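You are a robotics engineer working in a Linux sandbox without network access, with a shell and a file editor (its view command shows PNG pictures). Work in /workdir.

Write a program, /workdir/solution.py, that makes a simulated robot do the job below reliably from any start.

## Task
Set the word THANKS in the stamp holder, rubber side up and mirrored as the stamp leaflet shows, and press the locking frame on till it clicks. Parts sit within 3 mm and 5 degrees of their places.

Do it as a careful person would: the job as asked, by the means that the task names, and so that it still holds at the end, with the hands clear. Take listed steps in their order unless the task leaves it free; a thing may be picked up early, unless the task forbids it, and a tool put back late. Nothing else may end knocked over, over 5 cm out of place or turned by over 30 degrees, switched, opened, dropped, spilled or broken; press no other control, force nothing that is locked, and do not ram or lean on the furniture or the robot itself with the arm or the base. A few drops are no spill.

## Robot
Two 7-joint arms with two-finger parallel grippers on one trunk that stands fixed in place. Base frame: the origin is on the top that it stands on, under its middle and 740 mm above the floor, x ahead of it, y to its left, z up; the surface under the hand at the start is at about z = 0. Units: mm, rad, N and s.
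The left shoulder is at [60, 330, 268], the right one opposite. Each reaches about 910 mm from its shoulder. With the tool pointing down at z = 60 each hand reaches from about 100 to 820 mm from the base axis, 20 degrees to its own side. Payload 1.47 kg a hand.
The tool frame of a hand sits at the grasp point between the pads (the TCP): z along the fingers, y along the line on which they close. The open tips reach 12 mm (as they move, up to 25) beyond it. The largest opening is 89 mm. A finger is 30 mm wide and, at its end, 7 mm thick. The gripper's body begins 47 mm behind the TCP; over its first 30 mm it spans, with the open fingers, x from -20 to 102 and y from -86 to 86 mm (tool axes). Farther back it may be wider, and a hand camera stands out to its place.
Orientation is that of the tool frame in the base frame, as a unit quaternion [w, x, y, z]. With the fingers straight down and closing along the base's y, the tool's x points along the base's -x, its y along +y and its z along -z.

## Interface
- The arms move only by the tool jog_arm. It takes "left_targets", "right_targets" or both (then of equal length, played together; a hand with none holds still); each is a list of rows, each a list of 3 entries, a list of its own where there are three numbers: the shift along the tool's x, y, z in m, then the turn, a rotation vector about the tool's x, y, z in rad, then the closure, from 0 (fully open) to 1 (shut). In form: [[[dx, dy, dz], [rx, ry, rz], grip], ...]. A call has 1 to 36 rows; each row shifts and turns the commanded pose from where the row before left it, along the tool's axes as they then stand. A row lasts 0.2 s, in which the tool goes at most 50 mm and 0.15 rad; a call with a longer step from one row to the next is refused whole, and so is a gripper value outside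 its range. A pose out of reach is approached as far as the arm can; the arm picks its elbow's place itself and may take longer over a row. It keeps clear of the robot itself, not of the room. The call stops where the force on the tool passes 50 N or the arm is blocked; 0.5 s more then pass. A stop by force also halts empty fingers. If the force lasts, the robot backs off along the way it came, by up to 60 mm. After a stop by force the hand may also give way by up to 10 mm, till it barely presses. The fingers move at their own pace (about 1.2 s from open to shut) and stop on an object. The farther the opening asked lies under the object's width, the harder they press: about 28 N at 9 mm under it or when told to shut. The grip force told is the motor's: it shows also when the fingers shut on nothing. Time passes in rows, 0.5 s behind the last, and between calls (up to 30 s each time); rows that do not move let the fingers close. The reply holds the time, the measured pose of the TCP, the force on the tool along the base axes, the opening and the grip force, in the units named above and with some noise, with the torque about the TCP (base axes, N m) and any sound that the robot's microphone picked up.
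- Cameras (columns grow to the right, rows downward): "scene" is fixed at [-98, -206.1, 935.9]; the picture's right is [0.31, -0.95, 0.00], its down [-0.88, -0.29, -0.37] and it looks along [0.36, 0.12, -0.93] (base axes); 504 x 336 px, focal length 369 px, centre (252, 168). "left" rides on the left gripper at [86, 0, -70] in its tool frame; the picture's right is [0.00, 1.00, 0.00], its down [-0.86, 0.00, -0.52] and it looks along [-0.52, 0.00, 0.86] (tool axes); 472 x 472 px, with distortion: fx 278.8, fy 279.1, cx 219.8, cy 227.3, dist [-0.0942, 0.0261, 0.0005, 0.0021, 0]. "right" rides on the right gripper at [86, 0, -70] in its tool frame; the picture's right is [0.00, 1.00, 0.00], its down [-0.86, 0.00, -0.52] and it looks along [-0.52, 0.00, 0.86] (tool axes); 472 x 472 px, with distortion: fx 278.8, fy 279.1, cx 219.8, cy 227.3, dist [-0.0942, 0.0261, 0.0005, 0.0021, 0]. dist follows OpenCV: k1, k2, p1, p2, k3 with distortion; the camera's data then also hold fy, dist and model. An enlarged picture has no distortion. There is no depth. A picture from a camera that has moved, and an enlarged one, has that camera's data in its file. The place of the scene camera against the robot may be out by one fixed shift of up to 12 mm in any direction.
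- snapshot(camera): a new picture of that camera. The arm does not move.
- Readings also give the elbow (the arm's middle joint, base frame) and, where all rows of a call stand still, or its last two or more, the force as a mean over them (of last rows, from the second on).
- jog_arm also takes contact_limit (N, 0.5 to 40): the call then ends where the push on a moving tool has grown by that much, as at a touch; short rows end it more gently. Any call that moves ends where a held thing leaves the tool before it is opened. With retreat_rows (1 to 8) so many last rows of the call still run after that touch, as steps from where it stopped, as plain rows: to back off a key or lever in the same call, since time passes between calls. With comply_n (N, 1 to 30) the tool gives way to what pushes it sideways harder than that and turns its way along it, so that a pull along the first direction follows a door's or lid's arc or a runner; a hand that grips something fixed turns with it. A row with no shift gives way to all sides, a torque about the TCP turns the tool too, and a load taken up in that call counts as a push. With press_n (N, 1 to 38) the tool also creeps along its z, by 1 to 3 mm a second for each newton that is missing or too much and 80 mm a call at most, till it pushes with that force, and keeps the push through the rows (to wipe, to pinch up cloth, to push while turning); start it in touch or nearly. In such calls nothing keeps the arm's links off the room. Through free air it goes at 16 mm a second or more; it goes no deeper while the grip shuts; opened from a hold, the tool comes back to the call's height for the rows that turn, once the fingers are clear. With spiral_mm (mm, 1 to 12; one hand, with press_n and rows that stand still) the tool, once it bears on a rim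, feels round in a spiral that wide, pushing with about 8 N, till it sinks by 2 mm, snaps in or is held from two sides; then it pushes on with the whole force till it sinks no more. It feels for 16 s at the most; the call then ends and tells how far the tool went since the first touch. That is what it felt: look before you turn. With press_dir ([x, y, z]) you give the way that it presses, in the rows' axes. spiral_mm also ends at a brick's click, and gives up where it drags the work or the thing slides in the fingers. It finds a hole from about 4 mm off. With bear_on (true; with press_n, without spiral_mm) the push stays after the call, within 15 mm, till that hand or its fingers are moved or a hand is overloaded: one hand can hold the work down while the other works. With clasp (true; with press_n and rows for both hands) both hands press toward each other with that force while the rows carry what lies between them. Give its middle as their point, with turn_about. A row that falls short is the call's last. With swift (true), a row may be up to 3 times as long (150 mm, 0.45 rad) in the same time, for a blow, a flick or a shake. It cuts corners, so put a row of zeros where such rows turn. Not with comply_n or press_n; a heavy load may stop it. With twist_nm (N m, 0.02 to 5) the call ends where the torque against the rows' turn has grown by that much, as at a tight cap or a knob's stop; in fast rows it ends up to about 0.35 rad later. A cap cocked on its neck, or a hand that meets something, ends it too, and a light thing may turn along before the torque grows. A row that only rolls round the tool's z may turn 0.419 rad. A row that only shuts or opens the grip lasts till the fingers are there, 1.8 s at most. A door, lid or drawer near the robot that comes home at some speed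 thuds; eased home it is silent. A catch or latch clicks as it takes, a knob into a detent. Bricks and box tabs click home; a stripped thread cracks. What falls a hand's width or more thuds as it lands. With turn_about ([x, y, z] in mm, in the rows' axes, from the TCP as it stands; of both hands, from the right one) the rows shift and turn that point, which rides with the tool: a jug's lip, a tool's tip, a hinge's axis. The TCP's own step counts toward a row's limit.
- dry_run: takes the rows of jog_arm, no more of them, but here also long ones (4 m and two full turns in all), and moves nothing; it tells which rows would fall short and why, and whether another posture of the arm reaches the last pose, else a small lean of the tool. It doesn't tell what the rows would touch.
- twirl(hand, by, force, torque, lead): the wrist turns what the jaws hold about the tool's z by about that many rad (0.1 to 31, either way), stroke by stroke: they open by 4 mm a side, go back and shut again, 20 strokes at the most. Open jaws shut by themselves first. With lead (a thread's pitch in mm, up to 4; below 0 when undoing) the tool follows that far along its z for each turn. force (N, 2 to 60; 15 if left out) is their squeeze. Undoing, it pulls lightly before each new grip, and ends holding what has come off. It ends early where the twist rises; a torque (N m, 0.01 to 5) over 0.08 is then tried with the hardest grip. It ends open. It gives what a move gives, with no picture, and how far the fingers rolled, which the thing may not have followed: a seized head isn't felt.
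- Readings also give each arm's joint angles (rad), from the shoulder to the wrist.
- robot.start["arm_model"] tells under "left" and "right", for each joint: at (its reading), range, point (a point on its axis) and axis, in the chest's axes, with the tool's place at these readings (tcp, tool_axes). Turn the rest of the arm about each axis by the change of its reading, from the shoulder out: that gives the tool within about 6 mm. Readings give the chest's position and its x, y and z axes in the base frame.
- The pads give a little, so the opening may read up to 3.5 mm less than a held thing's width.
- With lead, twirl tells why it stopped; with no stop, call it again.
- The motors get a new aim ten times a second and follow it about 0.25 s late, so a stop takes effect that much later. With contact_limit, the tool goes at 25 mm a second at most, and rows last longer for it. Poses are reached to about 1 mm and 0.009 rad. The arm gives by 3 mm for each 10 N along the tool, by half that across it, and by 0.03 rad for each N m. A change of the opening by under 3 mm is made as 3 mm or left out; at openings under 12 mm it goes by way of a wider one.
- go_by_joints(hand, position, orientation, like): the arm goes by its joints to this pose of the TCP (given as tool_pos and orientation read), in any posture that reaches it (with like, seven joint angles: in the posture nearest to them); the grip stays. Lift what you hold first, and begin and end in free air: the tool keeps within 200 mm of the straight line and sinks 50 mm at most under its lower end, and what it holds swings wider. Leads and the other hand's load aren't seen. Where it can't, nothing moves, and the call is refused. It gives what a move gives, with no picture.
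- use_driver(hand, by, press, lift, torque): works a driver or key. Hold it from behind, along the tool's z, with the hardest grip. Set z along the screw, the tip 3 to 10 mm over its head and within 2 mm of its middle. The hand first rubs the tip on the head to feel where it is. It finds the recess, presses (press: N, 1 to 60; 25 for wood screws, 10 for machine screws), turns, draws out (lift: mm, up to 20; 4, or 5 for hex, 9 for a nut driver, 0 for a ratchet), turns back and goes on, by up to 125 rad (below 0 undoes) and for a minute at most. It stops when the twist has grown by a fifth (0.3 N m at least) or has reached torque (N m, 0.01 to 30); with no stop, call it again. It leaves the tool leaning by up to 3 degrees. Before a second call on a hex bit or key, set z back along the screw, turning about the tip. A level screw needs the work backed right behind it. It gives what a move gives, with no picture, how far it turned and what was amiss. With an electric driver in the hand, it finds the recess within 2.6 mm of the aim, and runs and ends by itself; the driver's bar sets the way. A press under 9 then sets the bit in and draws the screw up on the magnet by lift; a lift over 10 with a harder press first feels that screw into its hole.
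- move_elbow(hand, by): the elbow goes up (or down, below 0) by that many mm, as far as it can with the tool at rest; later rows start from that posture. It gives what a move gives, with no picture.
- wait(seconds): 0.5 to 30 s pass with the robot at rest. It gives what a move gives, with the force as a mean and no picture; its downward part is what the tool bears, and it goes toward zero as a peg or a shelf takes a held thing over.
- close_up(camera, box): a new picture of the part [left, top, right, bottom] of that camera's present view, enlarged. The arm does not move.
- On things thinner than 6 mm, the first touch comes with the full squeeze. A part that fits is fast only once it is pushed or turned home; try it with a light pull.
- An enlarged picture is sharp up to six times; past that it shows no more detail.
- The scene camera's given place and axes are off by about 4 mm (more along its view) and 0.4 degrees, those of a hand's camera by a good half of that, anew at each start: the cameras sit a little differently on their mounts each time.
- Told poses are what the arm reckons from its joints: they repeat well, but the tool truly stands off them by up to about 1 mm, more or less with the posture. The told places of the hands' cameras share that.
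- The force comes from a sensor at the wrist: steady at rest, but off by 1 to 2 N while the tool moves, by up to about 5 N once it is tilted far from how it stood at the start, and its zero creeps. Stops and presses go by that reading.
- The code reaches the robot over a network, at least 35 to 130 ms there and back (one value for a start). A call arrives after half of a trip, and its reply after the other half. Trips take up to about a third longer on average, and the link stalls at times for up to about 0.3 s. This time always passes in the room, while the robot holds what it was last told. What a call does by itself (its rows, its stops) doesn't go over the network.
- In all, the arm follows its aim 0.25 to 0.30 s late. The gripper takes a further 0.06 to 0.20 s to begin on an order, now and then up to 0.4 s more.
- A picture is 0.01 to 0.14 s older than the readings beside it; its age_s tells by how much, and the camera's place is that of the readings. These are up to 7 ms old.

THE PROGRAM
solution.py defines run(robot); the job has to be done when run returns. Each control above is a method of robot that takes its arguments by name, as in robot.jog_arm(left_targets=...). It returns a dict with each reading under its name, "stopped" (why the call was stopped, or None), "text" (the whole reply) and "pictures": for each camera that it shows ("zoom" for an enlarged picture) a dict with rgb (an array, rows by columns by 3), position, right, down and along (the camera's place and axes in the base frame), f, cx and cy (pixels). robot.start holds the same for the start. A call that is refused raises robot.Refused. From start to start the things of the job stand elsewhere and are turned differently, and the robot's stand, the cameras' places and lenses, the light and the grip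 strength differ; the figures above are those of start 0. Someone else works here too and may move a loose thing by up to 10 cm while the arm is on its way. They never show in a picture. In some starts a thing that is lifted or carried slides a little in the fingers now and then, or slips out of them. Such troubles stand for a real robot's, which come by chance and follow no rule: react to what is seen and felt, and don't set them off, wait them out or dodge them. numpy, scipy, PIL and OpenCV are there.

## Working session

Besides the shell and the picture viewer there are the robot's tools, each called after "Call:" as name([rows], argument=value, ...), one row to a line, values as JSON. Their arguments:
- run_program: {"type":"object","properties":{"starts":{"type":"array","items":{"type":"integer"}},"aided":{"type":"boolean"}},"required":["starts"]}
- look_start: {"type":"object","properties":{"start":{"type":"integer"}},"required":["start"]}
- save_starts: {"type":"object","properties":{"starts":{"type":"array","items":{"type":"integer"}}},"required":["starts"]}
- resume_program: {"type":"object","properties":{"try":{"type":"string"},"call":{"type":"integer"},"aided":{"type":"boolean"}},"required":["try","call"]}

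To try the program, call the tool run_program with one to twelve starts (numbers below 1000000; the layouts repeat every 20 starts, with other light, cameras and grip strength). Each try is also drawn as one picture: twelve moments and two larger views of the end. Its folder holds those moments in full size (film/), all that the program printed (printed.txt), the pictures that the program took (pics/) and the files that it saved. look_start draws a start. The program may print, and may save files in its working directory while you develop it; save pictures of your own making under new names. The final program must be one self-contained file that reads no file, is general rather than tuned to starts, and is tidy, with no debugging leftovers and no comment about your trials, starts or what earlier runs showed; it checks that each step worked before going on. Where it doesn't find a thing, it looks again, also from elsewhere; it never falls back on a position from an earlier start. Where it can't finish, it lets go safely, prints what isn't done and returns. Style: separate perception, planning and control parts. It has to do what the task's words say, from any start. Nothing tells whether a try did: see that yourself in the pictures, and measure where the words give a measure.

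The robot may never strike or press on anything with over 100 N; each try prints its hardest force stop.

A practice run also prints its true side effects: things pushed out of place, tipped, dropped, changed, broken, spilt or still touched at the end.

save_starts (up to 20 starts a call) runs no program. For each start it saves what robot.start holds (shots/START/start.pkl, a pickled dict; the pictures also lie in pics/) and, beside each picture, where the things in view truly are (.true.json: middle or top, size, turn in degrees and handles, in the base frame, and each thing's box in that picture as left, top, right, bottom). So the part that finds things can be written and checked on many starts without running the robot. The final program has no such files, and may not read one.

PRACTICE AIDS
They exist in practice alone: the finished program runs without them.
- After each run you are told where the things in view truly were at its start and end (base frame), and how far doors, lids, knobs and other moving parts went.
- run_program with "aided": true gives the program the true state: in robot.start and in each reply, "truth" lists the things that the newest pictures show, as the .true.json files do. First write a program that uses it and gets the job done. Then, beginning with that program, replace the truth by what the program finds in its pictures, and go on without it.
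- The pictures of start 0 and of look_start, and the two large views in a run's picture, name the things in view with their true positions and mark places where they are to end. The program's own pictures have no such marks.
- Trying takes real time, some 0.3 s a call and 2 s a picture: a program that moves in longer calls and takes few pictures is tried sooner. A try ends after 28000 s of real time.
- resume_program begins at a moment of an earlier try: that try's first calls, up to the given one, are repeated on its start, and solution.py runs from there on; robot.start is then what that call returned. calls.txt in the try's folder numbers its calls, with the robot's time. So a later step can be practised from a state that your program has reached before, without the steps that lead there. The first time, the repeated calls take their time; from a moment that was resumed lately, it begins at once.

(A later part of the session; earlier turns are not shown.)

```bash
cd /workdir; ls runs/062_start120 runs/063_start125; grep -n -E "DROP|hover frame|HOOK|MISHAP|fallen|frame \[" runs/062_start120/log.txt | tail -70
```

```text
runs/062_start120:
calls.txt
fallen000.pkl
fallen002.pkl
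fallen003.pkl
fallen008.pkl
fallen009.pkl
fallen010.pkl
fallen011.pkl
fallen012.pkl
fallen014.pkl
fallen019.pkl
fallen020.pkl
fallen021.pkl
fallen022.pkl
film
film.png
held001.pkl
held004.pkl
held005.pkl
held006.pkl
held007.pkl
held013.pkl
held015.pkl
held016.pkl
held017.pkl
held018.pkl
log.txt
pics
printed.txt
snap000.jpg
snap001.jpg
snap002.jpg
snap003.jpg
snap004.jpg
snap005.jpg
snap006.jpg
snap007.jpg
snap008.jpg
snap009.jpg
snap010.jpg
snap011.jpg
snap012.jpg
snap013.jpg
snap014.jpg
snap015.jpg
snap016.jpg
snap017.jpg
snap018.jpg
snap019.jpg
snap020.jpg
snap021.jpg
snap022.jpg
snap023.jpg
snap024.jpg
snap025.jpg
snap026.jpg
snap027.jpg
snap028.jpg
snap029.jpg
snap030.jpg
snap031.jpg
snap032.jpg
snap033.jpg
snap034.jpg
snap035.jpg
snap036.jpg
snap037.jpg
snap038.jpg
snap039.jpg
snap040.jpg
snap041.jpg
snap042.jpg
snap043.jpg
snap044.jpg
snap045.jpg
snap046.jpg
snap047.jpg
snap048.jpg
snap049.jpg
snap050.jpg
snap051.jpg
snap052.jpg
snap053.jpg
snap054.jpg
snap055.jpg
snap056.jpg
snap057.jpg
snap058.jpg
snap059.jpg
snap060.jpg
snap061.jpg
snap062.jpg
snap063.jpg
snap064.jpg
snap065.jpg
snap066.jpg
snap067.jpg
snap068.jpg
snap069.jpg
snap070.jpg
snap071.jpg
snap072.jpg
snap073.jpg
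snap074.jpg
snap075.jpg
snap076.jpg
snap077.jpg
snap078.jpg
snap079.jpg
snap080.jpg
snap081.jpg
snap082.jpg
snap083.jpg
snap084.jpg
snap085.jpg
snap086.jpg
snap087.jpg
snap088.jpg
snap089.jpg
snap090.jpg
snap091.jpg
snap092.jpg
snap093.jpg
snap094.jpg
snap095.jpg
snap096.jpg
snap097.jpg
snap098.jpg
snap099.jpg
snap100.jpg
snap101.jpg
snap102.jpg
snap103.jpg
snap104.jpg
snap105.jpg
snap106.jpg
snap107.jpg
snap108.jpg
snap109.jpg
snap110.jpg
snap111.jpg
snap112.jpg
snap113.jpg
snap114.jpg
snap115.jpg
snap116.jpg
snap117.jpg
snap118.jpg
snap119.jpg
snap120.jpg
snap121.jpg
snap122.jpg
snap123.jpg
snap124.jpg
snap125.jpg
snap126.jpg
snap127.jpg
snap128.jpg
snap129.jpg
snap130.jpg
snap131.jpg
snap132.jpg
snap133.jpg
snap134.jpg
snap135.jpg
snap136.jpg
snap137.jpg
snap138.jpg
snap139.jpg
snap140.jpg
snap141.jpg
snap142.jpg
snap143.jpg
snap144.jpg
snap145.jpg
snap146.jpg
snap147.jpg
snap148.jpg
snap149.jpg
snap150.jpg
snap151.jpg
snap152.jpg
snap153.jpg
snap154.jpg
snap155.jpg
snap156.jpg
snap157.jpg
snap158.jpg
snap159.jpg
snap160.jpg
snap161.jpg
snap162.jpg
snap163.jpg
snap164.jpg
snap165.jpg
snap166.jpg
snap167.jpg
snap168.jpg
snap169.jpg
snap170.jpg
snap171.jpg
snap172.jpg
snap173.jpg
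snap174.jpg
snap175.jpg
snap176.jpg
snap177.jpg
snap178.jpg
snap179.jpg
snap180.jpg
snap181.jpg
solution.py

runs/063_start125:
calls.txt
fallen001.pkl
fallen002.pkl
fallen007.pkl
fallen008.pkl
fallen010.pkl
fallen011.pkl
fallen016.pkl
fallen017.pkl
fallen018.pkl
fallen019.pkl
fallen020.pkl
fallen021.pkl
fallen024.pkl
fallen025.pkl
fallen026.pkl
fallen038.pkl
fallen039.pkl
fallen040.pkl
fallen041.pkl
fallen042.pkl
fallen043.pkl
fallen044.pkl
fallen045.pkl
fallen046.pkl
fallen047.pkl
fallen048.pkl
fallen049.pkl
fallen050.pkl
fallen051.pkl
fallen052.pkl
fallen053.pkl
fallen054.pkl
fallen055.pkl
fallen056.pkl
fallen057.pkl
fallen058.pkl
film
film.png
held000.pkl
held003.pkl
held004.pkl
held005.pkl
held006.pkl
held009.pkl
held012.pkl
held013.pkl
held014.pkl
held015.pkl
held028.pkl
held029.pkl
held031.pkl
held032.pkl
held033.pkl
held035.pkl
held036.pkl
held037.pkl
log.txt
peg023.pkl
peg027.pkl
peg030.pkl
peg034.pkl
pics
printed.txt
seat022.pkl
snap000.jpg
snap001.jpg
snap002.jpg
snap003.jpg
snap004.jpg
snap005.jpg
snap006.jpg
snap007.jpg
snap008.jpg
snap009.jpg
snap010.jpg
snap011.jpg
snap012.jpg
snap013.jpg
snap014.jpg
snap015.jpg
snap016.jpg
snap017.jpg
snap018.jpg
snap019.jpg
snap020.jpg
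snap021.jpg
snap022.jpg
snap023.jpg
snap024.jpg
snap025.jpg
snap026.jpg
snap027.jpg
snap028.jpg
snap029.jpg
snap030.jpg
snap031.jpg
snap032.jpg
snap033.jpg
snap034.jpg
snap035.jpg
snap036.jpg
snap037.jpg
snap038.jpg
snap039.jpg
snap040.jpg
snap041.jpg
snap042.jpg
snap043.jpg
snap044.jpg
snap045.jpg
snap046.jpg
snap047.jpg
snap048.jpg
snap049.jpg
snap050.jpg
snap051.jpg
snap052.jpg
snap053.jpg
snap054.jpg
snap055.jpg
snap056.jpg
snap057.jpg
snap058.jpg
snap059.jpg
snap060.jpg
snap061.jpg
snap062.jpg
snap063.jpg
snap064.jpg
snap065.jpg
snap066.jpg
snap067.jpg
snap068.jpg
snap069.jpg
snap070.jpg
snap071.jpg
snap072.jpg
snap073.jpg
snap074.jpg
snap075.jpg
snap076.jpg
snap077.jpg
snap078.jpg
snap079.jpg
snap080.jpg
snap081.jpg
snap082.jpg
snap083.jpg
snap084.jpg
snap085.jpg
snap086.jpg
snap087.jpg
snap088.jpg
snap089.jpg
snap090.jpg
snap091.jpg
snap092.jpg
snap093.jpg
snap094.jpg
snap095.jpg
snap096.jpg
snap097.jpg
snap098.jpg
snap099.jpg
snap100.jpg
snap101.jpg
snap102.jpg
snap103.jpg
snap104.jpg
snap105.jpg
snap106.jpg
snap107.jpg
snap108.jpg
snap109.jpg
snap110.jpg
snap111.jpg
snap112.jpg
snap113.jpg
snap114.jpg
snap115.jpg
snap116.jpg
snap117.jpg
snap118.jpg
snap119.jpg
snap120.jpg
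snap121.jpg
snap122.jpg
snap123.jpg
snap124.jpg
snap125.jpg
snap126.jpg
snap127.jpg
snap128.jpg
snap129.jpg
snap130.jpg
snap131.jpg
snap132.jpg
snap133.jpg
snap134.jpg
snap135.jpg
snap136.jpg
snap137.jpg
snap138.jpg
snap139.jpg
snap140.jpg
snap141.jpg
snap142.jpg
snap143.jpg
snap144.jpg
snap145.jpg
snap146.jpg
snap147.jpg
snap148.jpg
snap149.jpg
snap150.jpg
snap151.jpg
snap152.jpg
snap153.jpg
snap154.jpg
snap155.jpg
snap156.jpg
snap157.jpg
snap158.jpg
snap159.jpg
snap160.jpg
snap161.jpg
snap162.jpg
snap163.jpg
snap164.jpg
snap165.jpg
snap166.jpg
snap167.jpg
snap168.jpg
snap169.jpg
snap170.jpg
snap171.jpg
snap172.jpg
solution.py
613:frame [284.24  -7.2   13.29] [-0.  0.  1.] 0.70 535 -6.50
618:frame [283.92  -6.65  13.95] [0. 0. 1.] 0.70 526 -5.60
623:frame [285.4   -7.45  13.38] [-0.  0.  1.] 0.65 546 -6.50
632:frame [283.87  -6.98  12.47] [-0. -0.  1.] 0.60 459 -6.00
639:fallen [(0.95, 2114), (0.9, 2134), (0.89, 2134), (0.95, 2114), (0.95, 2114), (0.95, 2114)] [284.96  -6.48  12.56] [ 0.01  0.   -1.  ] 0.92 -0.67
645:hover frame flip left [-0.   0.  -9.4] 60.00
647:frame [286.08  -6.94  12.78] [ 0.01 -0.   -1.  ] 0.86 517 -0.50
687:hover frame insert right [ 0.   0.  33.5] 60.00
689:frame [286.23  -1.19  22.72] [ 0. -0.  1.] 1.00 509 -0.40
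702:DROP {'name': 'locking frame', 'centre': [163.0, -9.0, 28.0], 'size': [176.0, 46.0, 16.0], 'yaw': -90.0, 'tilt': 150, 'foot_top_z': [10.0, 47.0]}
703:MISHAP Mishap('dropped')
713:frame [168.14 -10.19  28.92] [0. 0. 1.] 0.44 517 -6.10
718:frame [167.89  -9.55  25.85] [ 0. -0.  1.] 0.52 362 -5.50
723:frame [169.55 -10.04  25.74] [-0.  0.  1.] 0.45 360 -7.20
732:frame [167.9   -9.01  27.67] [0. 0. 1.] 0.61 368 -5.60
739:fallen [(0.8, 2111), (0.8, 2111), (0.8, 2111), (0.8, 2111), (0.8, 2111), (0.8, 2111)] [165.52  -9.31  24.03] [ 0.49 -0.   -0.87] 0.79 -0.35
743:hover frame drag right [ 0.   -8.1  -6.74] 0
745:frame [165.28  -9.84  23.86] [ 0.49  0.   -0.87] 0.87 349 -0.10
748:HOOK [3.59 0.  ] [ 0.   -8.1  -6.74]
759:frame [165.55  -6.98  23.18] [ 0.43 -0.08 -0.9 ] 0.41 476 -5.90
761:frame [150.88  -7.47  14.28] [0. 0. 1.] 0.97 535 -5.50
766:frame [167.12  -3.45  25.35] [ 0.45  0.01 -0.89] 0.44 429 -0.90
768:frame [150.39  -6.9   13.94] [0.01 0.   1.  ] 0.86 526 -5.80
773:frame [168.29  -9.42  21.3 ] [ 0.45  0.   -0.89] 0.46 373 -4.50
775:frame [151.8   -7.24  13.55] [0.01 0.   1.  ] 0.83 519 -6.00
781:frame [165.28  -9.84  23.86] [ 0.49  0.   -0.87] 0.00 0 -1.00
786:frame [166.66 -14.41  21.81] [ 0.46  0.05 -0.88] 0.42 436 -5.10
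788:frame [150.01  -7.24  13.15] [ 0.01 -0.    1.  ] 0.79 535 -6.50
795:fallen [(0.68, 2086), (0.68, 2085), (0.68, 2085), (0.68, 2085), (0.68, 2086), (0.68, 2085)] [150.8   -6.47  12.61] [-0.01 -0.   -1.  ] 0.67 -0.78
810:hover frame drag right [  0.   0. -11.] 0
812:frame [151.1   -6.78  13.08] [-0.01 -0.   -1.  ] 1.00 333 -0.20
815:HOOK [0.35 0.01] [  0.   0. -11.]
826:frame [155.5  -11.87  13.7 ] [-0.01 -0.   -1.  ] 0.44 509 0.40
828:frame [122.91  -8.13  13.75] [0. 0. 1.] 0.84 535 -6.10
833:frame [155.09 -11.21  14.63] [-0.01 -0.   -1.  ] 0.30 500 1.40
835:frame [122.47  -7.48  14.38] [ 0. -0.  1.] 0.70 535 -5.20
840:frame [156.33   3.7   14.3 ] [-0.01 -0.   -1.  ] 0.30 464 1.00
842:frame [124.15  -8.18  14.03] [-0. -0.  1.] 0.65 456 -5.50
848:frame [151.1   -6.78  13.08] [-0.01 -0.   -1.  ] 0.00 0 -0.20
853:frame [154.92 -10.07  14.37] [-0.01 -0.   -1.  ] 0.29 509 1.10
855:frame [122.23  -7.82  13.43] [ 0. -0.  1.] 0.63 535 -6.10
862:fallen [(0.67, 2125), (0.67, 2125), (0.67, 2125), (0.42, 2120), (0.67, 2125), (0.67, 2125)] [122.79  -7.31  12.4 ] [-0.01 -0.   -1.  ] 0.65 -0.92
877:hover frame drag right [  0.   0. -11.] 0
879:frame [122.97  -8.02  13.12] [-0.01 -0.   -1.  ] 1.00 329 -0.20
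882:HOOK [0.54 0.  ] [  0.   0. -11.]
895:frame [119.52  -1.13  18.29] [-0.01 -0.   -1.  ] 0.50 513 4.80
897:frame [103.14  -8.42  18.15] [-0.  0.  1.] 0.26 535 -5.00
902:frame [119.6  -11.58  17.66] [-0.01 -0.   -1.  ] 0.44 499 4.30
904:frame [103.05  -7.76  17.89] [-0. -0.  1.] 0.23 526 -5.10
909:frame [121.28  -6.31  16.6 ] [-0.01 -0.   -1.  ] 0.43 435 3.10
911:frame [210.16 129.49  22.99] [-0.  0.  1.] 1.00 20 -12.20
917:frame [122.97  -8.02  13.12] [-0.01 -0.   -1.  ] 0.00 0 -0.20
922:frame [119.48  -7.5   15.98] [-0.01 -0.   -1.  ] 0.45 507 2.60
924:frame [103.19  -8.64  17.23] [-0. -0.  1.] 0.22 535 -5.80
931:fallen [(0.86, 2095), (0.92, 2076), (0.92, 2076), (0.92, 2076), (0.92, 2076), (0.92, 2076)] [105.34  -8.02  11.63] [ 0.34 -0.   -0.94] 0.91 0.53
942:MISHAP Mishap('no grasp was found for the frame')
950:frame [104.5   -8.46  11.18] [ 0.34  0.   -0.94] 0.99 504 0.20
952:MISHAP Mishap('no grasp was found for the frame')
960:frame [104.76  -8.48  11.08] [ 0.34  0.   -0.94] 1.00 510 -0.00
962:MISHAP Mishap('no grasp was found for the frame')
970:frame [104.38  -8.26  10.98] [ 0.34 -0.   -0.94] 0.99 502 -0.10
972:MISHAP Mishap('no grasp was found for the frame')
980:frame [104.51  -8.44  10.52] [ 0.33  0.01 -0.94] 1.00 504 -0.40
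982:MISHAP Mishap('no grasp was found for the frame')
990:frame [104.8   -8.35  11.27] [ 0.34 -0.   -0.94] 1.00 510 0.30
992:MISHAP Mishap('no grasp was found for the frame')
1000:frame [104.2   -8.56  10.03] [ 0.33 -0.   -0.94] 0.98 503 -0.40
1002:MISHAP Mishap('no grasp was found for the frame')
1010:frame [104.54  -8.28   9.73] [ 0.33  0.01 -0.94] 1.00 510 -1.20
1012:MISHAP Mishap('no grasp was found for the frame')
```

```bash
cd /workdir; sed -n 790,812p runs/062_start120/log.txt | cut -c1-220; echo; sed -n 860,880p runs/062_start120/log.txt | cut -c1-220; echo; grep -n -E "DROP|hover frame|HOOK|MISHAP|fallen|out of reach|no route" runs/063_start125/log.txt | cut -c1-200 | tail -90
```

```text
  jog r 1 {} [187.78 -25.39 254.4 ] q [ 0.78 -0.6   0.01  2.61  0.69  1.17 -1.56] F [-1.7, -0.2, -0.7] op 88.80 None 
  swing r [346.08   9.71 166.1 ] q [ 0.71  0.33  0.    1.8   0.3   1.47 -2.63] [ 0.    0.01  0.   -0.01  0.    0.   -0.  ] None 
  swing r [247.28  -5.09 199.3 ] q [ 0.98 -0.28  0.07  2.42  0.03  1.01 -0.73] [-0.07  0.01  0.07 -0.01  0.03  0.   -0.02] None 
  swing r [208.78 -10.99 186.2 ] q [ 1.16 -0.43  0.05  2.61 -0.16  0.86  1.03] [-0.04  0.01  0.05 -0.01  0.02 -0.   -0.02] None 
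  swing r [227.18  49.41 179.9 ] q [ 1.12  0.03  0.12  2.13 -0.18  1.2   2.54] [-0.12  0.    0.12 -0.   -0.01  0.    0.01] None 
fallen [(0.68, 2086), (0.68, 2085), (0.68, 2085), (0.68, 2085), (0.68, 2086), (0.68, 2085)] [150.8   -6.47  12.61] [-0.01 -0.   -1.  ] 0.67 -0.78
  jog r 1 {} [227.18  49.51 180.1 ] q [ 1.12  0.03  0.12  2.13 -0.18  1.2   2.54] F [-0.4, -0.2, -0.2] op 88.80 None 
  swing r [208.58 -23.99 162.5 ] q [ 1.11 -0.35  0.01  2.6   0.    0.9  -0.45] [-0.01  0.    0.01 -0.    0.   -0.   -0.  ] None 
  snap 143
holder False [208.38  -1.41   9.95] [ -0.02  -0.02 -90.16] 1.00 620
seated? T [-0.4   0.37  0.35] 0.93
seated? H [-0.36  0.33  0.7 ] 0.92
seated? A [-0.01  0.35  0.59] 0.86
seated? N [-0.11  0.28  0.59] 0.92
seated? K [0.32 0.43 0.43] 0.93
seated? S [-0.26  0.48  0.74] 0.88
  swing r [ 330.28 -449.39  250.  ] q [-0.44 -0.63  0.02  2.54  0.02  1.23 -2.52] [-0.02 -0.01  0.02  0.01  0.02 -0.   -0.01] None 
  jog r 1 {} [ 330.18 -449.29  249.9 ] q [-0.44 -0.63  0.02  2.54  0.02  1.23 -2.52] F [-0.8, -0.2, -0.5] op 0.00 None 
  swing r [151.18  -5.69 104.7 ] q [ 1.2  -0.23  0.1   2.68  0.04  0.7   2.81] [-0.09  0.01  0.1  -0.01  0.03 -0.   -0.02] None 
  jog r 1 {} [150.68  -6.39  91.4 ] q [ 1.2  -0.2   0.09  2.69  0.05  0.65  2.8 ] F [-0.7, -0.3, -0.4] op 0.00 None 
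hover frame drag right [  0.   0. -11.] 0
  snap 144
frame [151.1   -6.78  13.08] [-0.01 -0.   -1.  ] 1.00 333 -0.20

  swing r [208.48 -11.29 186.6 ] q [ 1.16 -0.43  0.04  2.61 -0.16  0.86  1.03] [-0.04  0.    0.04 -0.    0.02 -0.   -0.02] None 
  swing r [227.28  49.61 180.  ] q [ 1.16  0.03  0.09  2.13 -0.18  1.2   2.54] [-0.09  0.    0.09 -0.01 -0.    0.    0.  ] None 
fallen [(0.67, 2125), (0.67, 2125), (0.67, 2125), (0.42, 2120), (0.67, 2125), (0.67, 2125)] [122.79  -7.31  12.4 ] [-0.01 -0.   -1.  ] 0.65 -0.92
  jog r 1 {} [227.28  49.51 180.2 ] q [ 1.16  0.03  0.09  2.13 -0.18  1.2   2.54] F [-0.3, -0.3, -0.1] op 88.80 None 
  swing r [208.58 -24.09 162.9 ] q [ 1.1  -0.35  0.02  2.59  0.01  0.9  -0.46] [-0.02  0.01  0.02 -0.01  0.01  0.   -0.01] None 
  snap 155
holder False [208.41  -1.12   9.79] [ -0.04  -0.03 -90.19] 1.00 622
seated? T [-0.32  0.35  0.34] 0.92
seated? H [-0.31  0.32  0.79] 0.91
seated? A [-0.09  0.34  0.74] 0.86
seated? N [-0.13  0.29  0.64] 0.95
seated? K [0.33 0.43 0.41] 0.98
seated? S [-0.26  0.48  0.62] 0.87
  swing r [ 330.28 -450.09  250.4 ] q [-0.44 -0.63  0.02  2.53  0.01  1.24 -2.52] [-0.02 -0.    0.02 -0.    0.01  0.   -0.01] None 
  jog r 1 {} [ 330.18 -449.19  249.8 ] q [-0.44 -0.63  0.02  2.53  0.01  1.24 -2.52] F [-0.7, -0.2, -0.3] op 0.00 None 
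  swing r [123.18  -6.79 104.9 ] q [ 1.34 -0.26  0.04  2.71  0.03  0.7  -0.24] [-0.04  0.01  0.04 -0.    0.02 -0.   -0.01] None 
  jog r 1 {} [122.98  -7.59  91.2 ] q [ 1.34 -0.22  0.04  2.72  0.02  0.65 -0.24] F [-0.7, -0.4, -0.1] op 0.00 None 
hover frame drag right [  0.   0. -11.] 0
  snap 156
frame [122.97  -8.02  13.12] [-0.01 -0.   -1.  ] 1.00 329 -0.20
  jog r 1 {} [123.18  -7.99  65.2 ] q [ 1.33 -0.14  0.05  2.74  0.02  0.55 -0.23] F [-0.7, -0.1, -0.6] op 0.00 None 

43:hover frame insert right [ 0.   0.  33.5] 60.00
58:DROP {'name': 'locking frame', 'centre': [370.0, -55.0, 18.0], 'size': [176.0, 46.0, 16.0], 'yaw': -88.0, 'tilt': 180, 'foot_top_z': [10.0, 26.0]}
59:MISHAP Mishap('dropped')
93:fallen [(0.95, 2029), (0.95, 2029), (0.95, 2029), (0.95, 2029), (0.95, 2029), (0.95, 2029)] [369.63 -54.83  12.87] [-0.  0. -1.] 0.96 -0.37
113:hover frame drag right [  0.   0. -11.] 0
118:HOOK [0.47 0.01] [  0.   0. -11.]
168:fallen [(0.92, 2114), (0.92, 2114), (0.92, 2114), (0.92, 2114), (0.92, 2114), (0.92, 2114)] [396.39 -53.63  13.19] [ 0.01  0.   -1.  ] 0.93 -0.12
184:hover frame flip left [-0.   0.  -9.4] 60.00
226:hover frame insert right [ 0.   0.  33.5] 60.00
241:DROP {'name': 'locking frame', 'centre': [282.0, -50.0, 25.0], 'size': [176.0, 46.0, 16.0], 'yaw': -90.0, 'tilt': 45, 'foot_top_z': [3.0, 47.0]}
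242:MISHAP Mishap('dropped')
278:fallen [(0.41, 1737), (0.41, 1737), (0.43, 1715), (0.95, 1796), (0.95, 1796), (0.95, 1796)] [278.3  -49.91  28.22] [ 0.7   0.   -0.71] 0.91 -1.25
281:hover frame drag right [-12.    -3.93 -12.17] 0
286:HOOK [0.62 0.  ] [-12.    -3.93 -12.17]
335:fallen [(0.94, 1887), (0.94, 1887), (0.94, 1887), (0.94, 1887), (0.94, 1887), (0.94, 1887)] [274.7  -51.14  27.32] [ 0.5   0.01 -0.87] 0.90 -1.01
349:hover frame drag right [ 0.   0.  -8.5] 0
354:HOOK [0.57 0.  ] [ 0.   0.  -8.5]
380:hover frame drag right [ 0.   0.  -8.5] 0
386:hover frame drag right [ 0.   0.  -8.5] 0
391:HOOK [0.47 0.  ] [ 0.   0.  -8.5]
419:hover frame drag right [-0.   0.  34.5] 0
424:HOOK [1.01 0.  ] [-0.   0.  34.5]
452:hover frame insert right [ 0.   0.  33.5] 60.00
467:DROP {'name': 'locking frame', 'centre': [374.0, -45.0, 18.0], 'size': [176.0, 46.0, 16.0], 'yaw': -89.0, 'tilt': 180, 'foot_top_z': [10.0, 26.0]}
468:MISHAP Mishap('dropped')
502:fallen [(0.95, 2029), (0.95, 2029), (0.95, 2029), (0.95, 2029), (0.95, 2029), (0.95, 2029)] [373.56 -44.79  12.88] [ 0.  0. -1.] 0.96 -0.22
507:hover frame drag right [  0.   0. -11.] 0
512:HOOK [0.7 0. ] [  0.   0. -11.]
560:fallen [(0.91, 1961), (0.91, 1961), (0.91, 1961), (0.91, 1961), (0.84, 1961), (0.91, 1961)] [401.22 -44.63  13.16] [ 0.01  0.   -1.  ] 0.94 -0.08
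576:hover frame flip left [-0.   0.  -9.4] 60.00
618:hover frame insert right [ 0.   0.  33.5] 60.00
633:DROP {'name': 'locking frame', 'centre': [251.0, -54.0, 18.0], 'size': [176.0, 46.0, 16.0], 'yaw': -90.0, 'tilt': 180, 'foot_top_z': [10.0, 26.0]}
634:MISHAP Mishap('dropped')
670:fallen [(0.66, 2127), (0.66, 2127), (0.66, 2127), (0.66, 2127), (0.66, 2127), (0.66, 2127)] [250.71 -53.46  11.65] [-0.01 -0.   -1.  ] 0.62 -1.74
675:hover frame drag right [  0.   0. -11.] 0
680:HOOK [0.91 0.  ] [  0.   0. -11.]
729:fallen [(0.41, 2094), (0.41, 2094), (0.66, 2097), (0.66, 2097), (0.41, 2094), (0.42, 2105)] [223.46 -53.88  11.68] [-0.01  0.   -1.  ] 0.63 -1.49
744:hover frame drag right [  0.   0. -11.] 0
749:HOOK [0.55 0.  ] [  0.   0. -11.]
796:fallen [(0.86, 2017), (0.82, 2028), (0.42, 1992), (0.42, 1992), (0.86, 2020), (0.58, 1982)] [202.78 -54.13   8.7 ] [ 0.31  0.   -0.95] 0.82 -1.60
808:  out of reach right [195.38 -54.23  31.53] [ 0.31  0.   -0.95]
811:hover frame drag right [  0.   0. -11.] 0
816:HOOK [0.94 0.  ] [  0.   0. -11.]
857:fallen [(0.29, 1888), (0.31, 1862), (0.36, 1885), (0.34, 1849), (0.35, 1873), (0.44, 1859)] [201.32 -45.56  23.9 ] [-0.15  0.01  0.99] 0.39 1.63
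863:fallen [(0.33, 1025), (0.36, 1069), (0.3, 1023), (0.33, 1022), (0.31, 2108), (0.32, 2108)] [190.51 -49.82   9.5 ] [ 0.2   0.01 -0.98] 0.36 -0.02
869:fallen [(0.26, 2122), (0.25, 1555), (0.25, 2122), (0.25, 2142), (0.27, 1527), (0.27, 1500)] [188.9  -61.17   7.48] [ 0.19 -0.   -0.98] 0.39 0.09
880:MISHAP Mishap('not properly in the holder: K')
911:fallen [(0.31, 1883), (0.36, 1879), (0.32, 1858), (0.44, 1845), (0.34, 1850), (0.35, 1867)] [189.22 -52.03   7.85] [ 0.19  0.01 -0.98] 0.36 -0.10
917:fallen [(0.34, 1044), (0.36, 1066), (0.35, 1066), (0.3, 1032), (0.31, 2108), (0.31, 2108)] [191.47 -54.56  13.91] [-0.01  0.    1.  ] 0.27 0.71
923:fallen [(0.25, 2142), (0.25, 2122), (0.25, 2142), (0.25, 2122), (0.32, 807), (0.4, 701)] [188.58 -61.35   6.95] [ 0.18 -0.   -0.98] 0.39 -0.12
1026:MISHAP Mishap('the frame was not found')
1054:fallen [(0.31, 1849), (0.43, 1841), (0.34, 1837), (0.37, 1870), (0.44, 1827), (0.35, 1855)] [189.62 -51.82   8.27] [ 0.19  0.   -0.98] 0.36 -0.16
1060:fallen [(0.34, 1034), (0.31, 1031), (0.32, 1060), (0.33, 1012), (0.3, 2108), (0.31, 2108)] [191.39 -41.74  10.65] [ 0.21 -0.01 -0.98] 0.29 1.26
1066:fallen [(0.28, 1509), (0.28, 1514), (0.24, 1463), (0.28, 1480), (0.34, 811), (0.42, 717)] [188.56 -60.91   6.81] [ 0.18  0.01 -0.98] 0.36 -0.81
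1067:MISHAP Mishap('the frame was not found')
1095:fallen [(0.32, 1858), (0.43, 1841), (0.33, 1845), (0.36, 1870), (0.41, 1837), (0.35, 1861)] [189.84 -51.77   8.66] [ 0.19  0.   -0.98] 0.36 -0.16
1101:fallen [(0.35, 1047), (0.36, 1068), (0.34, 1019), (0.3, 1031), (0.31, 2108), (0.31, 2108)] [190.98 -49.96  10.24] [ 0.2   0.02 -0.98] 0.36 0.28
1107:fallen [(0.3, 824), (0.38, 722), (0.38, 722), (0.39, 770), (0.4, 748), (0.4, 748)] [188.79 -61.7    7.39] [ 0.18 -0.   -0.98] 0.39 0.19
1108:MISHAP Mishap('the frame was not found')
1134:fallen [(0.26, 1888), (0.32, 1863), (0.36, 1885), (0.44, 1843), (0.35, 1872), (0.34, 1849)] [189.26 -51.95   7.89] [ 0.19  0.   -0.98] 0.36 -0.11
1140:fallen [(0.36, 1053), (0.34, 1032), (0.34, 1007), (0.31, 1022), (0.31, 2108), (0.31, 2108)] [191.36 -50.14  10.77] [ 0.21  0.02 -0.98] 0.34 0.67
1146:fallen [(0.24, 1549), (0.27, 1475), (0.27, 1535), (0.27, 1563), (0.32, 825), (0.41, 723)] [191.4 -52.9  13.7] [ 0. -0. -1.] 0.26 0.60
1147:MISHAP Mishap('the frame was not found')
1175:fallen [(0.32, 1848), (0.34, 1844), (0.43, 1838), (0.37, 1869), (0.36, 1853), (0.45, 1828)] [189.57 -52.13   8.1 ] [ 0.19  0.01 -0.98] 0.36 -0.18
1181:fallen [(0.37, 1062), (0.35, 1041), (0.33, 1022), (0.39, 1006), (0.31, 2108), (0.31, 2109)] [191.38 -50.15  10.83] [ 0.21  0.01 -0.98] 0.34 0.95
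1187:fallen [(0.25, 2122), (0.25, 2142), (0.25, 2122), (0.25, 1554), (0.26, 2122), (0.27, 1564)] [191.64  26.69  19.9 ] [-0.62 -0.   -0.79] 0.25 0.86
1188:MISHAP Mishap('the frame was not found')
1217:fallen [(0.28, 1900), (0.36, 1892), (0.33, 1881), (0.44, 1853), (0.34, 1880), (0.34, 1858)] [189.32 -52.02   7.86] [ 0.19  0.01 -0.98] 0.35 -0.16
1223:fallen [(0.36, 1061), (0.34, 1043), (0.33, 1022), (0.46, 986), (0.31, 2108), (0.31, 2108)] [190.54 -49.71   9.63] [ 0.2   0.02 -0.98] 0.36 0.01
1229:fallen [(0.25, 2122), (0.25, 2142), (0.25, 2122), (0.25, 2122), (0.32, 832), (0.32, 780)] [189.1  -58.07   7.75] [ 0.18 -0.01 -0.98] 0.41 -0.18
1230:MISHAP Mishap('the frame was not found')
1256:fallen [(0.3, 1872), (0.32, 1859), (0.36, 1881), (0.45, 1855), (0.44, 1855), (0.34, 1854)] [202.27 -45.05  24.95] [-0.15  0.01  0.99] 0.36 2.83
1262:fallen [(0.34, 1038), (0.36, 1065), (0.31, 1032), (0.44, 998), (0.31, 2108), (0.31, 2108)] [191.81 -50.61  11.63] [ 0.21  0.01 -0.98] 0.30 1.95
1268:fallen [(0.38, 806), (0.38, 806), (0.22, 1842), (0.21, 1811), (0.3, 773), (0.3, 773)] [186.42 -60.02  -0.12] [ 0. -0. -1.] 0.41 -3.23
1269:MISHAP Mishap('the frame was not found')
1297:fallen [(0.29, 1883), (0.36, 1892), (0.32, 1881), (0.34, 1889), (0.42, 1860), (0.34, 1864)] [189.31 -51.78   7.7 ] [ 0.19  0.   -0.98] 0.35 -0.26
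1303:fallen [(0.34, 1040), (0.36, 1070), (0.3, 1028), (0.33, 1012), (0.32, 2108), (0.31, 2108)] [191.85 -50.63  11.71] [ 0.21  0.01 -0.98] 0.30 2.15
1309:fallen [(0.24, 1598), (0.27, 1522), (0.27, 1527), (0.27, 1527), (0.43, 775), (0.43, 775)] [200.09 -46.44  27.64] [-0.94  0.   -0.35] 0.44 1.39
1310:MISHAP Mishap('the frame was not found')
```

```bash
cd /workdir/dev; cat src/p6_control.py; cat src/p2_fit.py
```

```text
# ======================================================================================
# Control
# ======================================================================================

class Mishap(Exception):
    """A step did not work out; the job takes stock and tries again."""


class Refusal(Mishap):
    """The robot would not carry out a call."""


class Link:
    """The robot, with its latest readings."""

    def __init__(self, robot):
        self.robot = robot
        self.readings = dict(robot.start)
        self.clicks = 0

    def call(self, control, **arguments):
        try:
            reply = getattr(self.robot, control)(**arguments)
        except self.robot.Refused as refusal:
            raise Refusal(f'{control} was refused: {refusal}') from refusal
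        self.readings.update(reply)
        self.clicks += bool(re.search(r'heard:.*(snap|click)', reply.get('text', '')))
        return reply


class Arm:
    """One arm with its gripper."""

    ROWS_PER_CALL = 36
    WIDEST_TURN = 40 * DEG  # larger turns are made by the joints, so that the wrist is not wound up

    def __init__(self, link, side):
        self.link, self.side = link, side
        self.closure = 0.0
        self.offset = np.zeros(3)  # from the tool's told place to its place as the hand's camera has it

    def reading(self, name):
        return self.link.readings[f'{self.side}_{name}']

    @property
    def tool(self):
        w, x, y, z = self.reading('orientation')
        return pose(Rotation.from_quat((x, y, z, w)).as_matrix(), self.reading('tool_pos') + self.offset)

    @property
    def opening(self):
        return self.reading('opening')

    @property
    def joints(self):
        return np.array(self.reading('joint angles'))

    def rows(self, poses):
        """Rows that lead through poses; each makes up for the rounding of the one before."""
        at, rows = self.tool, []
        for target in poses:
            step = inverse(at) @ target
            shift, spin = np.round(step[:3, 3], 1), np.round(turn_vector(step), 4)
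            at = at @ pose(turn(spin), shift)
            rows.append([(shift / 1000).tolist(), spin.tolist(), self.closure])
        return rows

    def jog(self, rows, **options):
        reply = self.link.call('jog_arm', **{f'{self.side}_targets': rows}, **options)
        note('  jog', self.side[0], len(rows), options, self.tool[:3, 3], 'q', self.joints, 'F', self.reading('ft_force'), 'op', self.opening, reply['stopped'], extras(reply))  # DEV
        return reply

    def follow(self, poses, **options):
        """Go through poses; returns why the arm stopped on the way, or None."""
        if poses and gap(self.tool, poses[-1])[1] > self.WIDEST_TURN:
            raise Mishap(f'the {self.side} wrist would have to turn too far')
        rows = self.rows(poses)
        for first in range(0, len(rows), self.ROWS_PER_CALL):
            if stopped := self.jog(rows[first:first + self.ROWS_PER_CALL], **options)['stopped']:
                return stopped
        return None

    def move(self, target, step=ROW_SHIFT, **options):
        return self.follow(line(self.tool, target, step), **options)

    def travel(self, target):
        """Move through free air, unless the tool is as good as there."""
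        if not is_near(self.tool, target, 3, 1.5) and (stopped := self.move(target)):
            raise Mishap(f'the {self.side} arm was stopped on its way: {stopped}')

    def rise(self, height):
        """Go straight up; a stop because something has left the fingers doesn't end that."""
        target = shifted(self.tool, Z * height)
        if 'left the tool' in (self.move(target, 25) or ''):
            self.move(target, 25)

    def swing(self, target, joints):
        """Go by the joints to a pose, in the posture nearest to the given one; False if the robot declines."""
        x, y, z, w = Rotation.from_matrix(target[:3, :3]).as_quat().tolist()
        try:
            reply = self.link.call('go_by_joints', hand=self.side, position=(target[:3, 3] - self.offset).tolist(),
                                   orientation=[w, x, y, z], like=joints.tolist())
        except Refusal:
            note('  declined go_by')  # DEV
            return False
        note('  swing', self.side[0], self.tool[:3, 3], 'q', self.joints, self.joints - joints, reply['stopped'], extras(reply))  # DEV
        if reply['stopped']:
            raise Mishap(f'the {self.side} arm was stopped on its way: {reply["stopped"]}')
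        return True

    def dry_run(self, poses):
        return self.link.call('dry_run', **{f'{self.side}_targets': self.rows(poses)})['text']

    def reaches(self, poses):
        """Whether the arm can go straight through these poses from its present posture."""
        text = self.dry_run(poses)
        if 'fall short' in text: note('  dry', text[:260])  # DEV
        return 'fall short' not in text

    def first_blocked(self, poses):
        """The index of the first of some poses on the way to which the arm would meet the robot itself; or None."""
        found = re.search(r'row (\d+): the arm would meet', self.dry_run(poses))
        return found and int(found[1]) - 1

    def has_posture_for(self, target):
        text = self.dry_run([target])
        return 'fall short' not in text or 'another posture' in text

    def set_opening(self, opening):
        self.closure = round(float(np.clip(1 - opening / WIDEST, 0, 1)), 3)
        self.jog(self.rows([self.tool]))

    def rest(self):
        self.link.call('wait', seconds=0.5)


class Camera:
    """A hand's camera, with the corrections found for its mount and its colours."""

    SMALLEST_BOX = 72

    def __init__(self, arm, picture):
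        self.arm = arm
        self.mount = inverse(arm.tool) @ View(picture).told
        self.focus = np.array([picture['f'], picture.get('fy', picture['f'])])
        self.centre = np.array([picture['cx'], picture['cy']])
        self.distortion = np.array(picture.get('dist', np.zeros(5)), float)
        self.size = picture['rgb'].shape[0]
        self.mount_fix, self.balance = None, np.ones(3)

    def tool_for(self, position, along, right):
        """The tool's pose with the camera at a position, looking along a direction."""
        along = unit(np.asarray(along, float))
        down = unit(np.cross(along, right))
        return pose(np.stack([np.cross(down, along), down, along], 1), position) @ inverse(self.mount)

    def tool_facing(self, point, axes, height):
        """The tool's pose with these axes from which a point shows clear of the fingers, so far below the camera."""
        ray = axes @ self.mount[:3, :3] @ (0, -0.25, 1)
        return pose(axes, point + ray * height / ray[2] - axes @ self.mount[:3, 3])

    def look(self, point=None, half=0.0):
        """A view of all that the camera sees, or enlarged to so many mm around a point."""
        box = [0, 0, self.size, self.size]
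        if point is not None:
            local = apply(inverse(self.arm.tool @ self.mount), point)
            flat = np.clip(local[:2] / max(local[2], 1.0), -1.2, 1.2)
            bulge = np.polyval([self.distortion[1], self.distortion[0], 1], flat @ flat)
            middle = self.centre + self.focus * flat * bulge
            reach = int(np.clip(half * self.focus[0] / max(local[2], 1.0), self.SMALLEST_BOX / 2, self.size / 2))
            middle = np.clip(middle.astype(int), reach, self.size - reach)
            box = [*(middle - reach).tolist(), *(middle + reach).tolist()]
        picture = self.arm.link.call('close_up', camera=self.arm.side, box=box)['pictures']['zoom']
        fingers = [finger.placed(self.arm.tool, 0.8) for finger in finger_boxes(self.arm.opening)]
        return View(picture, np.eye(4) if self.mount_fix is None else self.mount_fix, self.balance, fingers)


# ======================================================================================
# Perception
# ======================================================================================

class View:
    """An undistorted picture with the pose of its camera."""

    def __init__(self, picture, mount_fix=np.eye(4), balance=np.ones(3), blockers=()):
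        axes = np.stack([picture['right'], picture['down'], picture['along']], 1)
        self.told = pose(Rotation.from_matrix(axes).as_matrix(), picture['position'])
        self.pose = self.told @ mount_fix
        self.f = float(picture['f'])
        self.centre = np.array([picture['cx'], picture['cy']], float) - 0.5
        self.rgb = np.asarray(picture['rgb'], np.float32) * np.float32(balance)
        self.smooth = cv2.GaussianBlur(self.rgb, (0, 0), 1.1)
        self.size = np.array(self.rgb.shape[1::-1])
        self.blockers = list(blockers)

    @property
    def eye(self):
        return self.pose[:3, 3]

    def project(self, points):
        local = apply(inverse(self.pose), points)
        return self.centre + self.f * local[..., :2] / np.maximum(local[..., 2:], 1e-3)

    def scale(self, point):
        """Pixels per mm at a point."""
        return self.f / max(apply(inverse(self.pose), point)[2], 1.0)

    def rays(self, pixels):
        flat = (np.asarray(pixels, float) - self.centre) / self.f
        return np.concatenate([flat, np.ones_like(flat[..., :1])], -1) @ self.pose[:3, :3].T

    def on_level(self, pixels, z):
        rays = self.rays(pixels)
        return self.eye + rays * (z - self.eye[2]) / np.minimum(rays[..., 2:], -1e-3)

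    def flattened(self, image, frame, reach, step):
        """An image of this view redrawn on a frame's xy plane, so many steps to each side of its origin."""
        corners = np.array([(0, 0), (2, 0), (2, 2), (0, 2)]) * reach
        pixels = self.project(apply(frame, np.c_[(corners - reach) * step, np.zeros(4)]))
        warp = cv2.getPerspectiveTransform(np.float32(pixels), np.float32(corners))
        return cv2.warpPerspective(image, warp, tuple((2 * reach + 1).tolist()), borderMode=cv2.BORDER_REPLICATE)

    def shows(self, points, margin=3, blockers=()):
        pixels = self.project(points)
        seen = ((pixels >= margin) & (pixels <= self.size - 1 - margin)).all(-1)
        for box in [*self.blockers, *blockers]:
            seen &= ~box.hides(points, self.eye)
        return seen


def sample(image, pixels):
    """Values of an image at an array of positions with two leading axes."""
    pixels = np.asarray(pixels, np.float32)
    return cv2.remap(image, pixels[..., 0], pixels[..., 1], cv2.INTER_LINEAR, borderMode=cv2.BORDER_REPLICATE)


@dataclass
class Matches:
    """Edge points of a shape, and the edges of a picture that they were matched with."""
    points: np.ndarray
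    normals: np.ndarray
    targets: np.ndarray
    strength: np.ndarray

    def misses(self, view, at):
        return np.einsum('ij,ij->i', view.project(apply(at, self.points)) - self.targets, self.normals)


def match_edges(view, shape, at, reach, blockers=()):
    """For each visible edge point, the best edge of the picture within a reach (mm) across it."""
    edges = shape.edges_seen(apply(inverse(at), view.eye))
    seen = view.shows(apply(at, edges[0]), blockers=blockers)
    points, directions, outward = (part[seen] for part in edges)
    if len(points) < 4:
        return Matches(points[:0], np.zeros((0, 2)), np.zeros((0, 2)), np.zeros(0))
    pixels = view.project(apply(at, points))
    along = unit(view.project(apply(at, points + 0.2 * directions)) - pixels)
    normals = along[:, ::-1] * (1, -1)
    away = view.project(apply(at, points + 0.2 * outward)) - pixels
    normals *= np.where(np.einsum('ij,ij->i', normals, away) < 0, -1, 1)[:, None]
    span = max(2.0, reach * view.scale(apply(at, points.mean(0))))
    steps = np.arange(-int(span) - 3, int(span) + 4)
    across = pixels[:, None] + steps[None, :, None] * normals[:, None]
    profile = sum(sample(view.smooth, across + side * along[:, None]) for side in (-2, 0, 2)) / 3
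    change = (profile[:, 2:] - profile[:, :-2]) / 2
    slope = np.linalg.norm(change, axis=-1)
    if shape.light_top:
        slope *= np.where(change[..., 0] > 0, 0.2, 1)
    before, here, after = slope[:, :-2], slope[:, 1:-1], slope[:, 2:]
    steps = steps[2:-2]
    rating = np.where((here >= before) & (here > after), here, 0) * np.exp(-0.5 * (steps / (0.7 * span)) ** 2)
    rows, best = np.arange(len(points)), rating.argmax(1)
    a, b, c = before[rows, best], here[rows, best], after[rows, best]
    offset = steps[best] + np.clip(0.5 * (a - c) / np.minimum(a - 2 * b + c, -1e-6), -0.5, 0.5)
    strength = np.where(rating[rows, best] > 0, b, 0)
    return Matches(points, normals, pixels + offset[:, None] * normals, strength)


@dataclass
class Fit:
    """A fitted pose, the share of its visible edge points that the pictures confirm, and how many are visible."""
    pose: np.ndarray
    support: float
    count: int


# How far a fit may shift along and turn about each axis.
NEARLY_FIXED = (0.3, 0.3, 0.3, 0.005, 0.005, 0.01)
ON_LEVEL = (20, 20, 0.01, 1e-4, 1e-4, 0.5)
NEAR_LEVEL = (20, 20, 1, 0.003, 0.003, 0.5)
ROUGHLY_LEVEL = (20, 20, 4, 0.008, 0.008, 0.5)
ANY_WAY = (20, 20, 8, 0.3, 0.3, 0.5)
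EDGE_FAINT, EDGE_CLEAR = 1.5, 5.0


def edge_weight(strength):
    return np.clip((strength - EDGE_FAINT) / (EDGE_CLEAR - EDGE_FAINT), 0, 1)


def fit_pose(views, shape, start, freedom=ON_LEVEL, reaches=(2.5, 1.5, 0.8, 0.5), axes=np.eye(3), blockers=()):
    """Move a shape till its edges lie on those of the views.

    freedom tells how far it may shift along and turn about the given axes from its start.
    """
    middle = shape.table[:, :3].mean(0)
    stiffness = np.diag(1 / np.square(freedom))
    at = start
    for reach in reaches:
        found = [(view, match_edges(view, shape, at, reach, blockers)) for view in views]
        found = [(view, m) for view, m in found if len(m.points)]
        if not found:
            return Fit(start, 0.0, 0)
        for _ in range(4):
            pivot = apply(at, middle)
            drift = np.r_[axes.T @ (pivot - apply(start, middle)), axes.T @ turn_vector(at[:3, :3] @ start[:3, :3].T)]
            normal, pull = stiffness.copy(), -stiffness @ drift
            for view, m in found:
                world = apply(at, m.points)
                local = apply(inverse(view.pose), world)
                lens = np.c_[m.normals, -np.einsum('ij,ij->i', m.normals, local[:, :2]) / local[:, 2]]
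                slope = (lens * view.f / local[:, 2:]) @ view.pose[:3, :3].T
                jacobian = np.c_[slope @ axes, np.cross(world - pivot, slope) @ axes]
                miss = m.misses(view, at)
                tolerance = max(0.6, 0.25 * reach * view.scale(pivot))
                weight = edge_weight(m.strength) / (1 + (miss / tolerance) ** 2) ** 2 / (2 * tolerance) ** 2
                normal += jacobian.T @ (jacobian * weight[:, None])
                pull -= jacobian.T @ (miss * weight)
            step = np.linalg.solve(normal, pull)
            at = pose(turn(axes @ step[3:]), pivot + axes @ step[:3]) @ pose(at=-pivot) @ at
    agree = np.concatenate([
        edge_weight(m.strength) * (np.abs(m.misses(view, at)) < max(1.0, shape.play * view.scale(pivot)))
        for view, m in found])
    return Fit(at, float(agree.mean()), len(agree))


def solve_mount(views, fits):
    """The error of a hand camera's told pose, and the holder's pose, from views of it from several sides."""
    found = [match_edges(view, HOLDER, fit.pose, 0.6) for view, fit in zip(views, fits)]
    mean = np.mean([fit.pose[:3, 3] for fit in fits], axis=0)
    yaw = heading(fits[0].pose[:3, 0])
    prior = np.r_[[4.0] * 3, [0.006] * 3, 1e3, 1e3, 1.0, 1.0, np.tile([0.3] * 3 + [0.0015] * 3, len(views))]

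    def unpack(v):
        return pose(turn(v[3:6]), v[:3]), level_pose(mean[0] + v[6], mean[1] + v[7], MAT_TOP + v[8], yaw + v[9])

    def residuals(v):
        fix, holder = unpack(v)
        parts = [v / prior]
        for view, m, slack in zip(views, found, v[10:].reshape(-1, 6)):
            seen_at = view.pose @ inverse(view.told @ fix) @ holder @ pose(turn(slack[3:]), slack[:3])
            parts.append(np.arcsinh(m.misses(view, seen_at) / 0.5) * edge_weight(m.strength) * 0.3)
        return np.concatenate(parts)

    return unpack(least_squares(residuals, np.zeros(len(prior)), x_scale=np.minimum(prior, 1)).x)


def told_offset(tools, views):
    """The level shift by which the told places of a hand's camera stand off those of its tool."""
    terms = np.vstack([np.c_[tool[:3, :3], X, Y] for tool in tools])
    apart = np.concatenate([view.told[:3, 3] - tool[:3, 3] for tool, view in zip(tools, views)])
    return np.r_[np.linalg.lstsq(terms, apart, rcond=None)[0][3:], 0]
```

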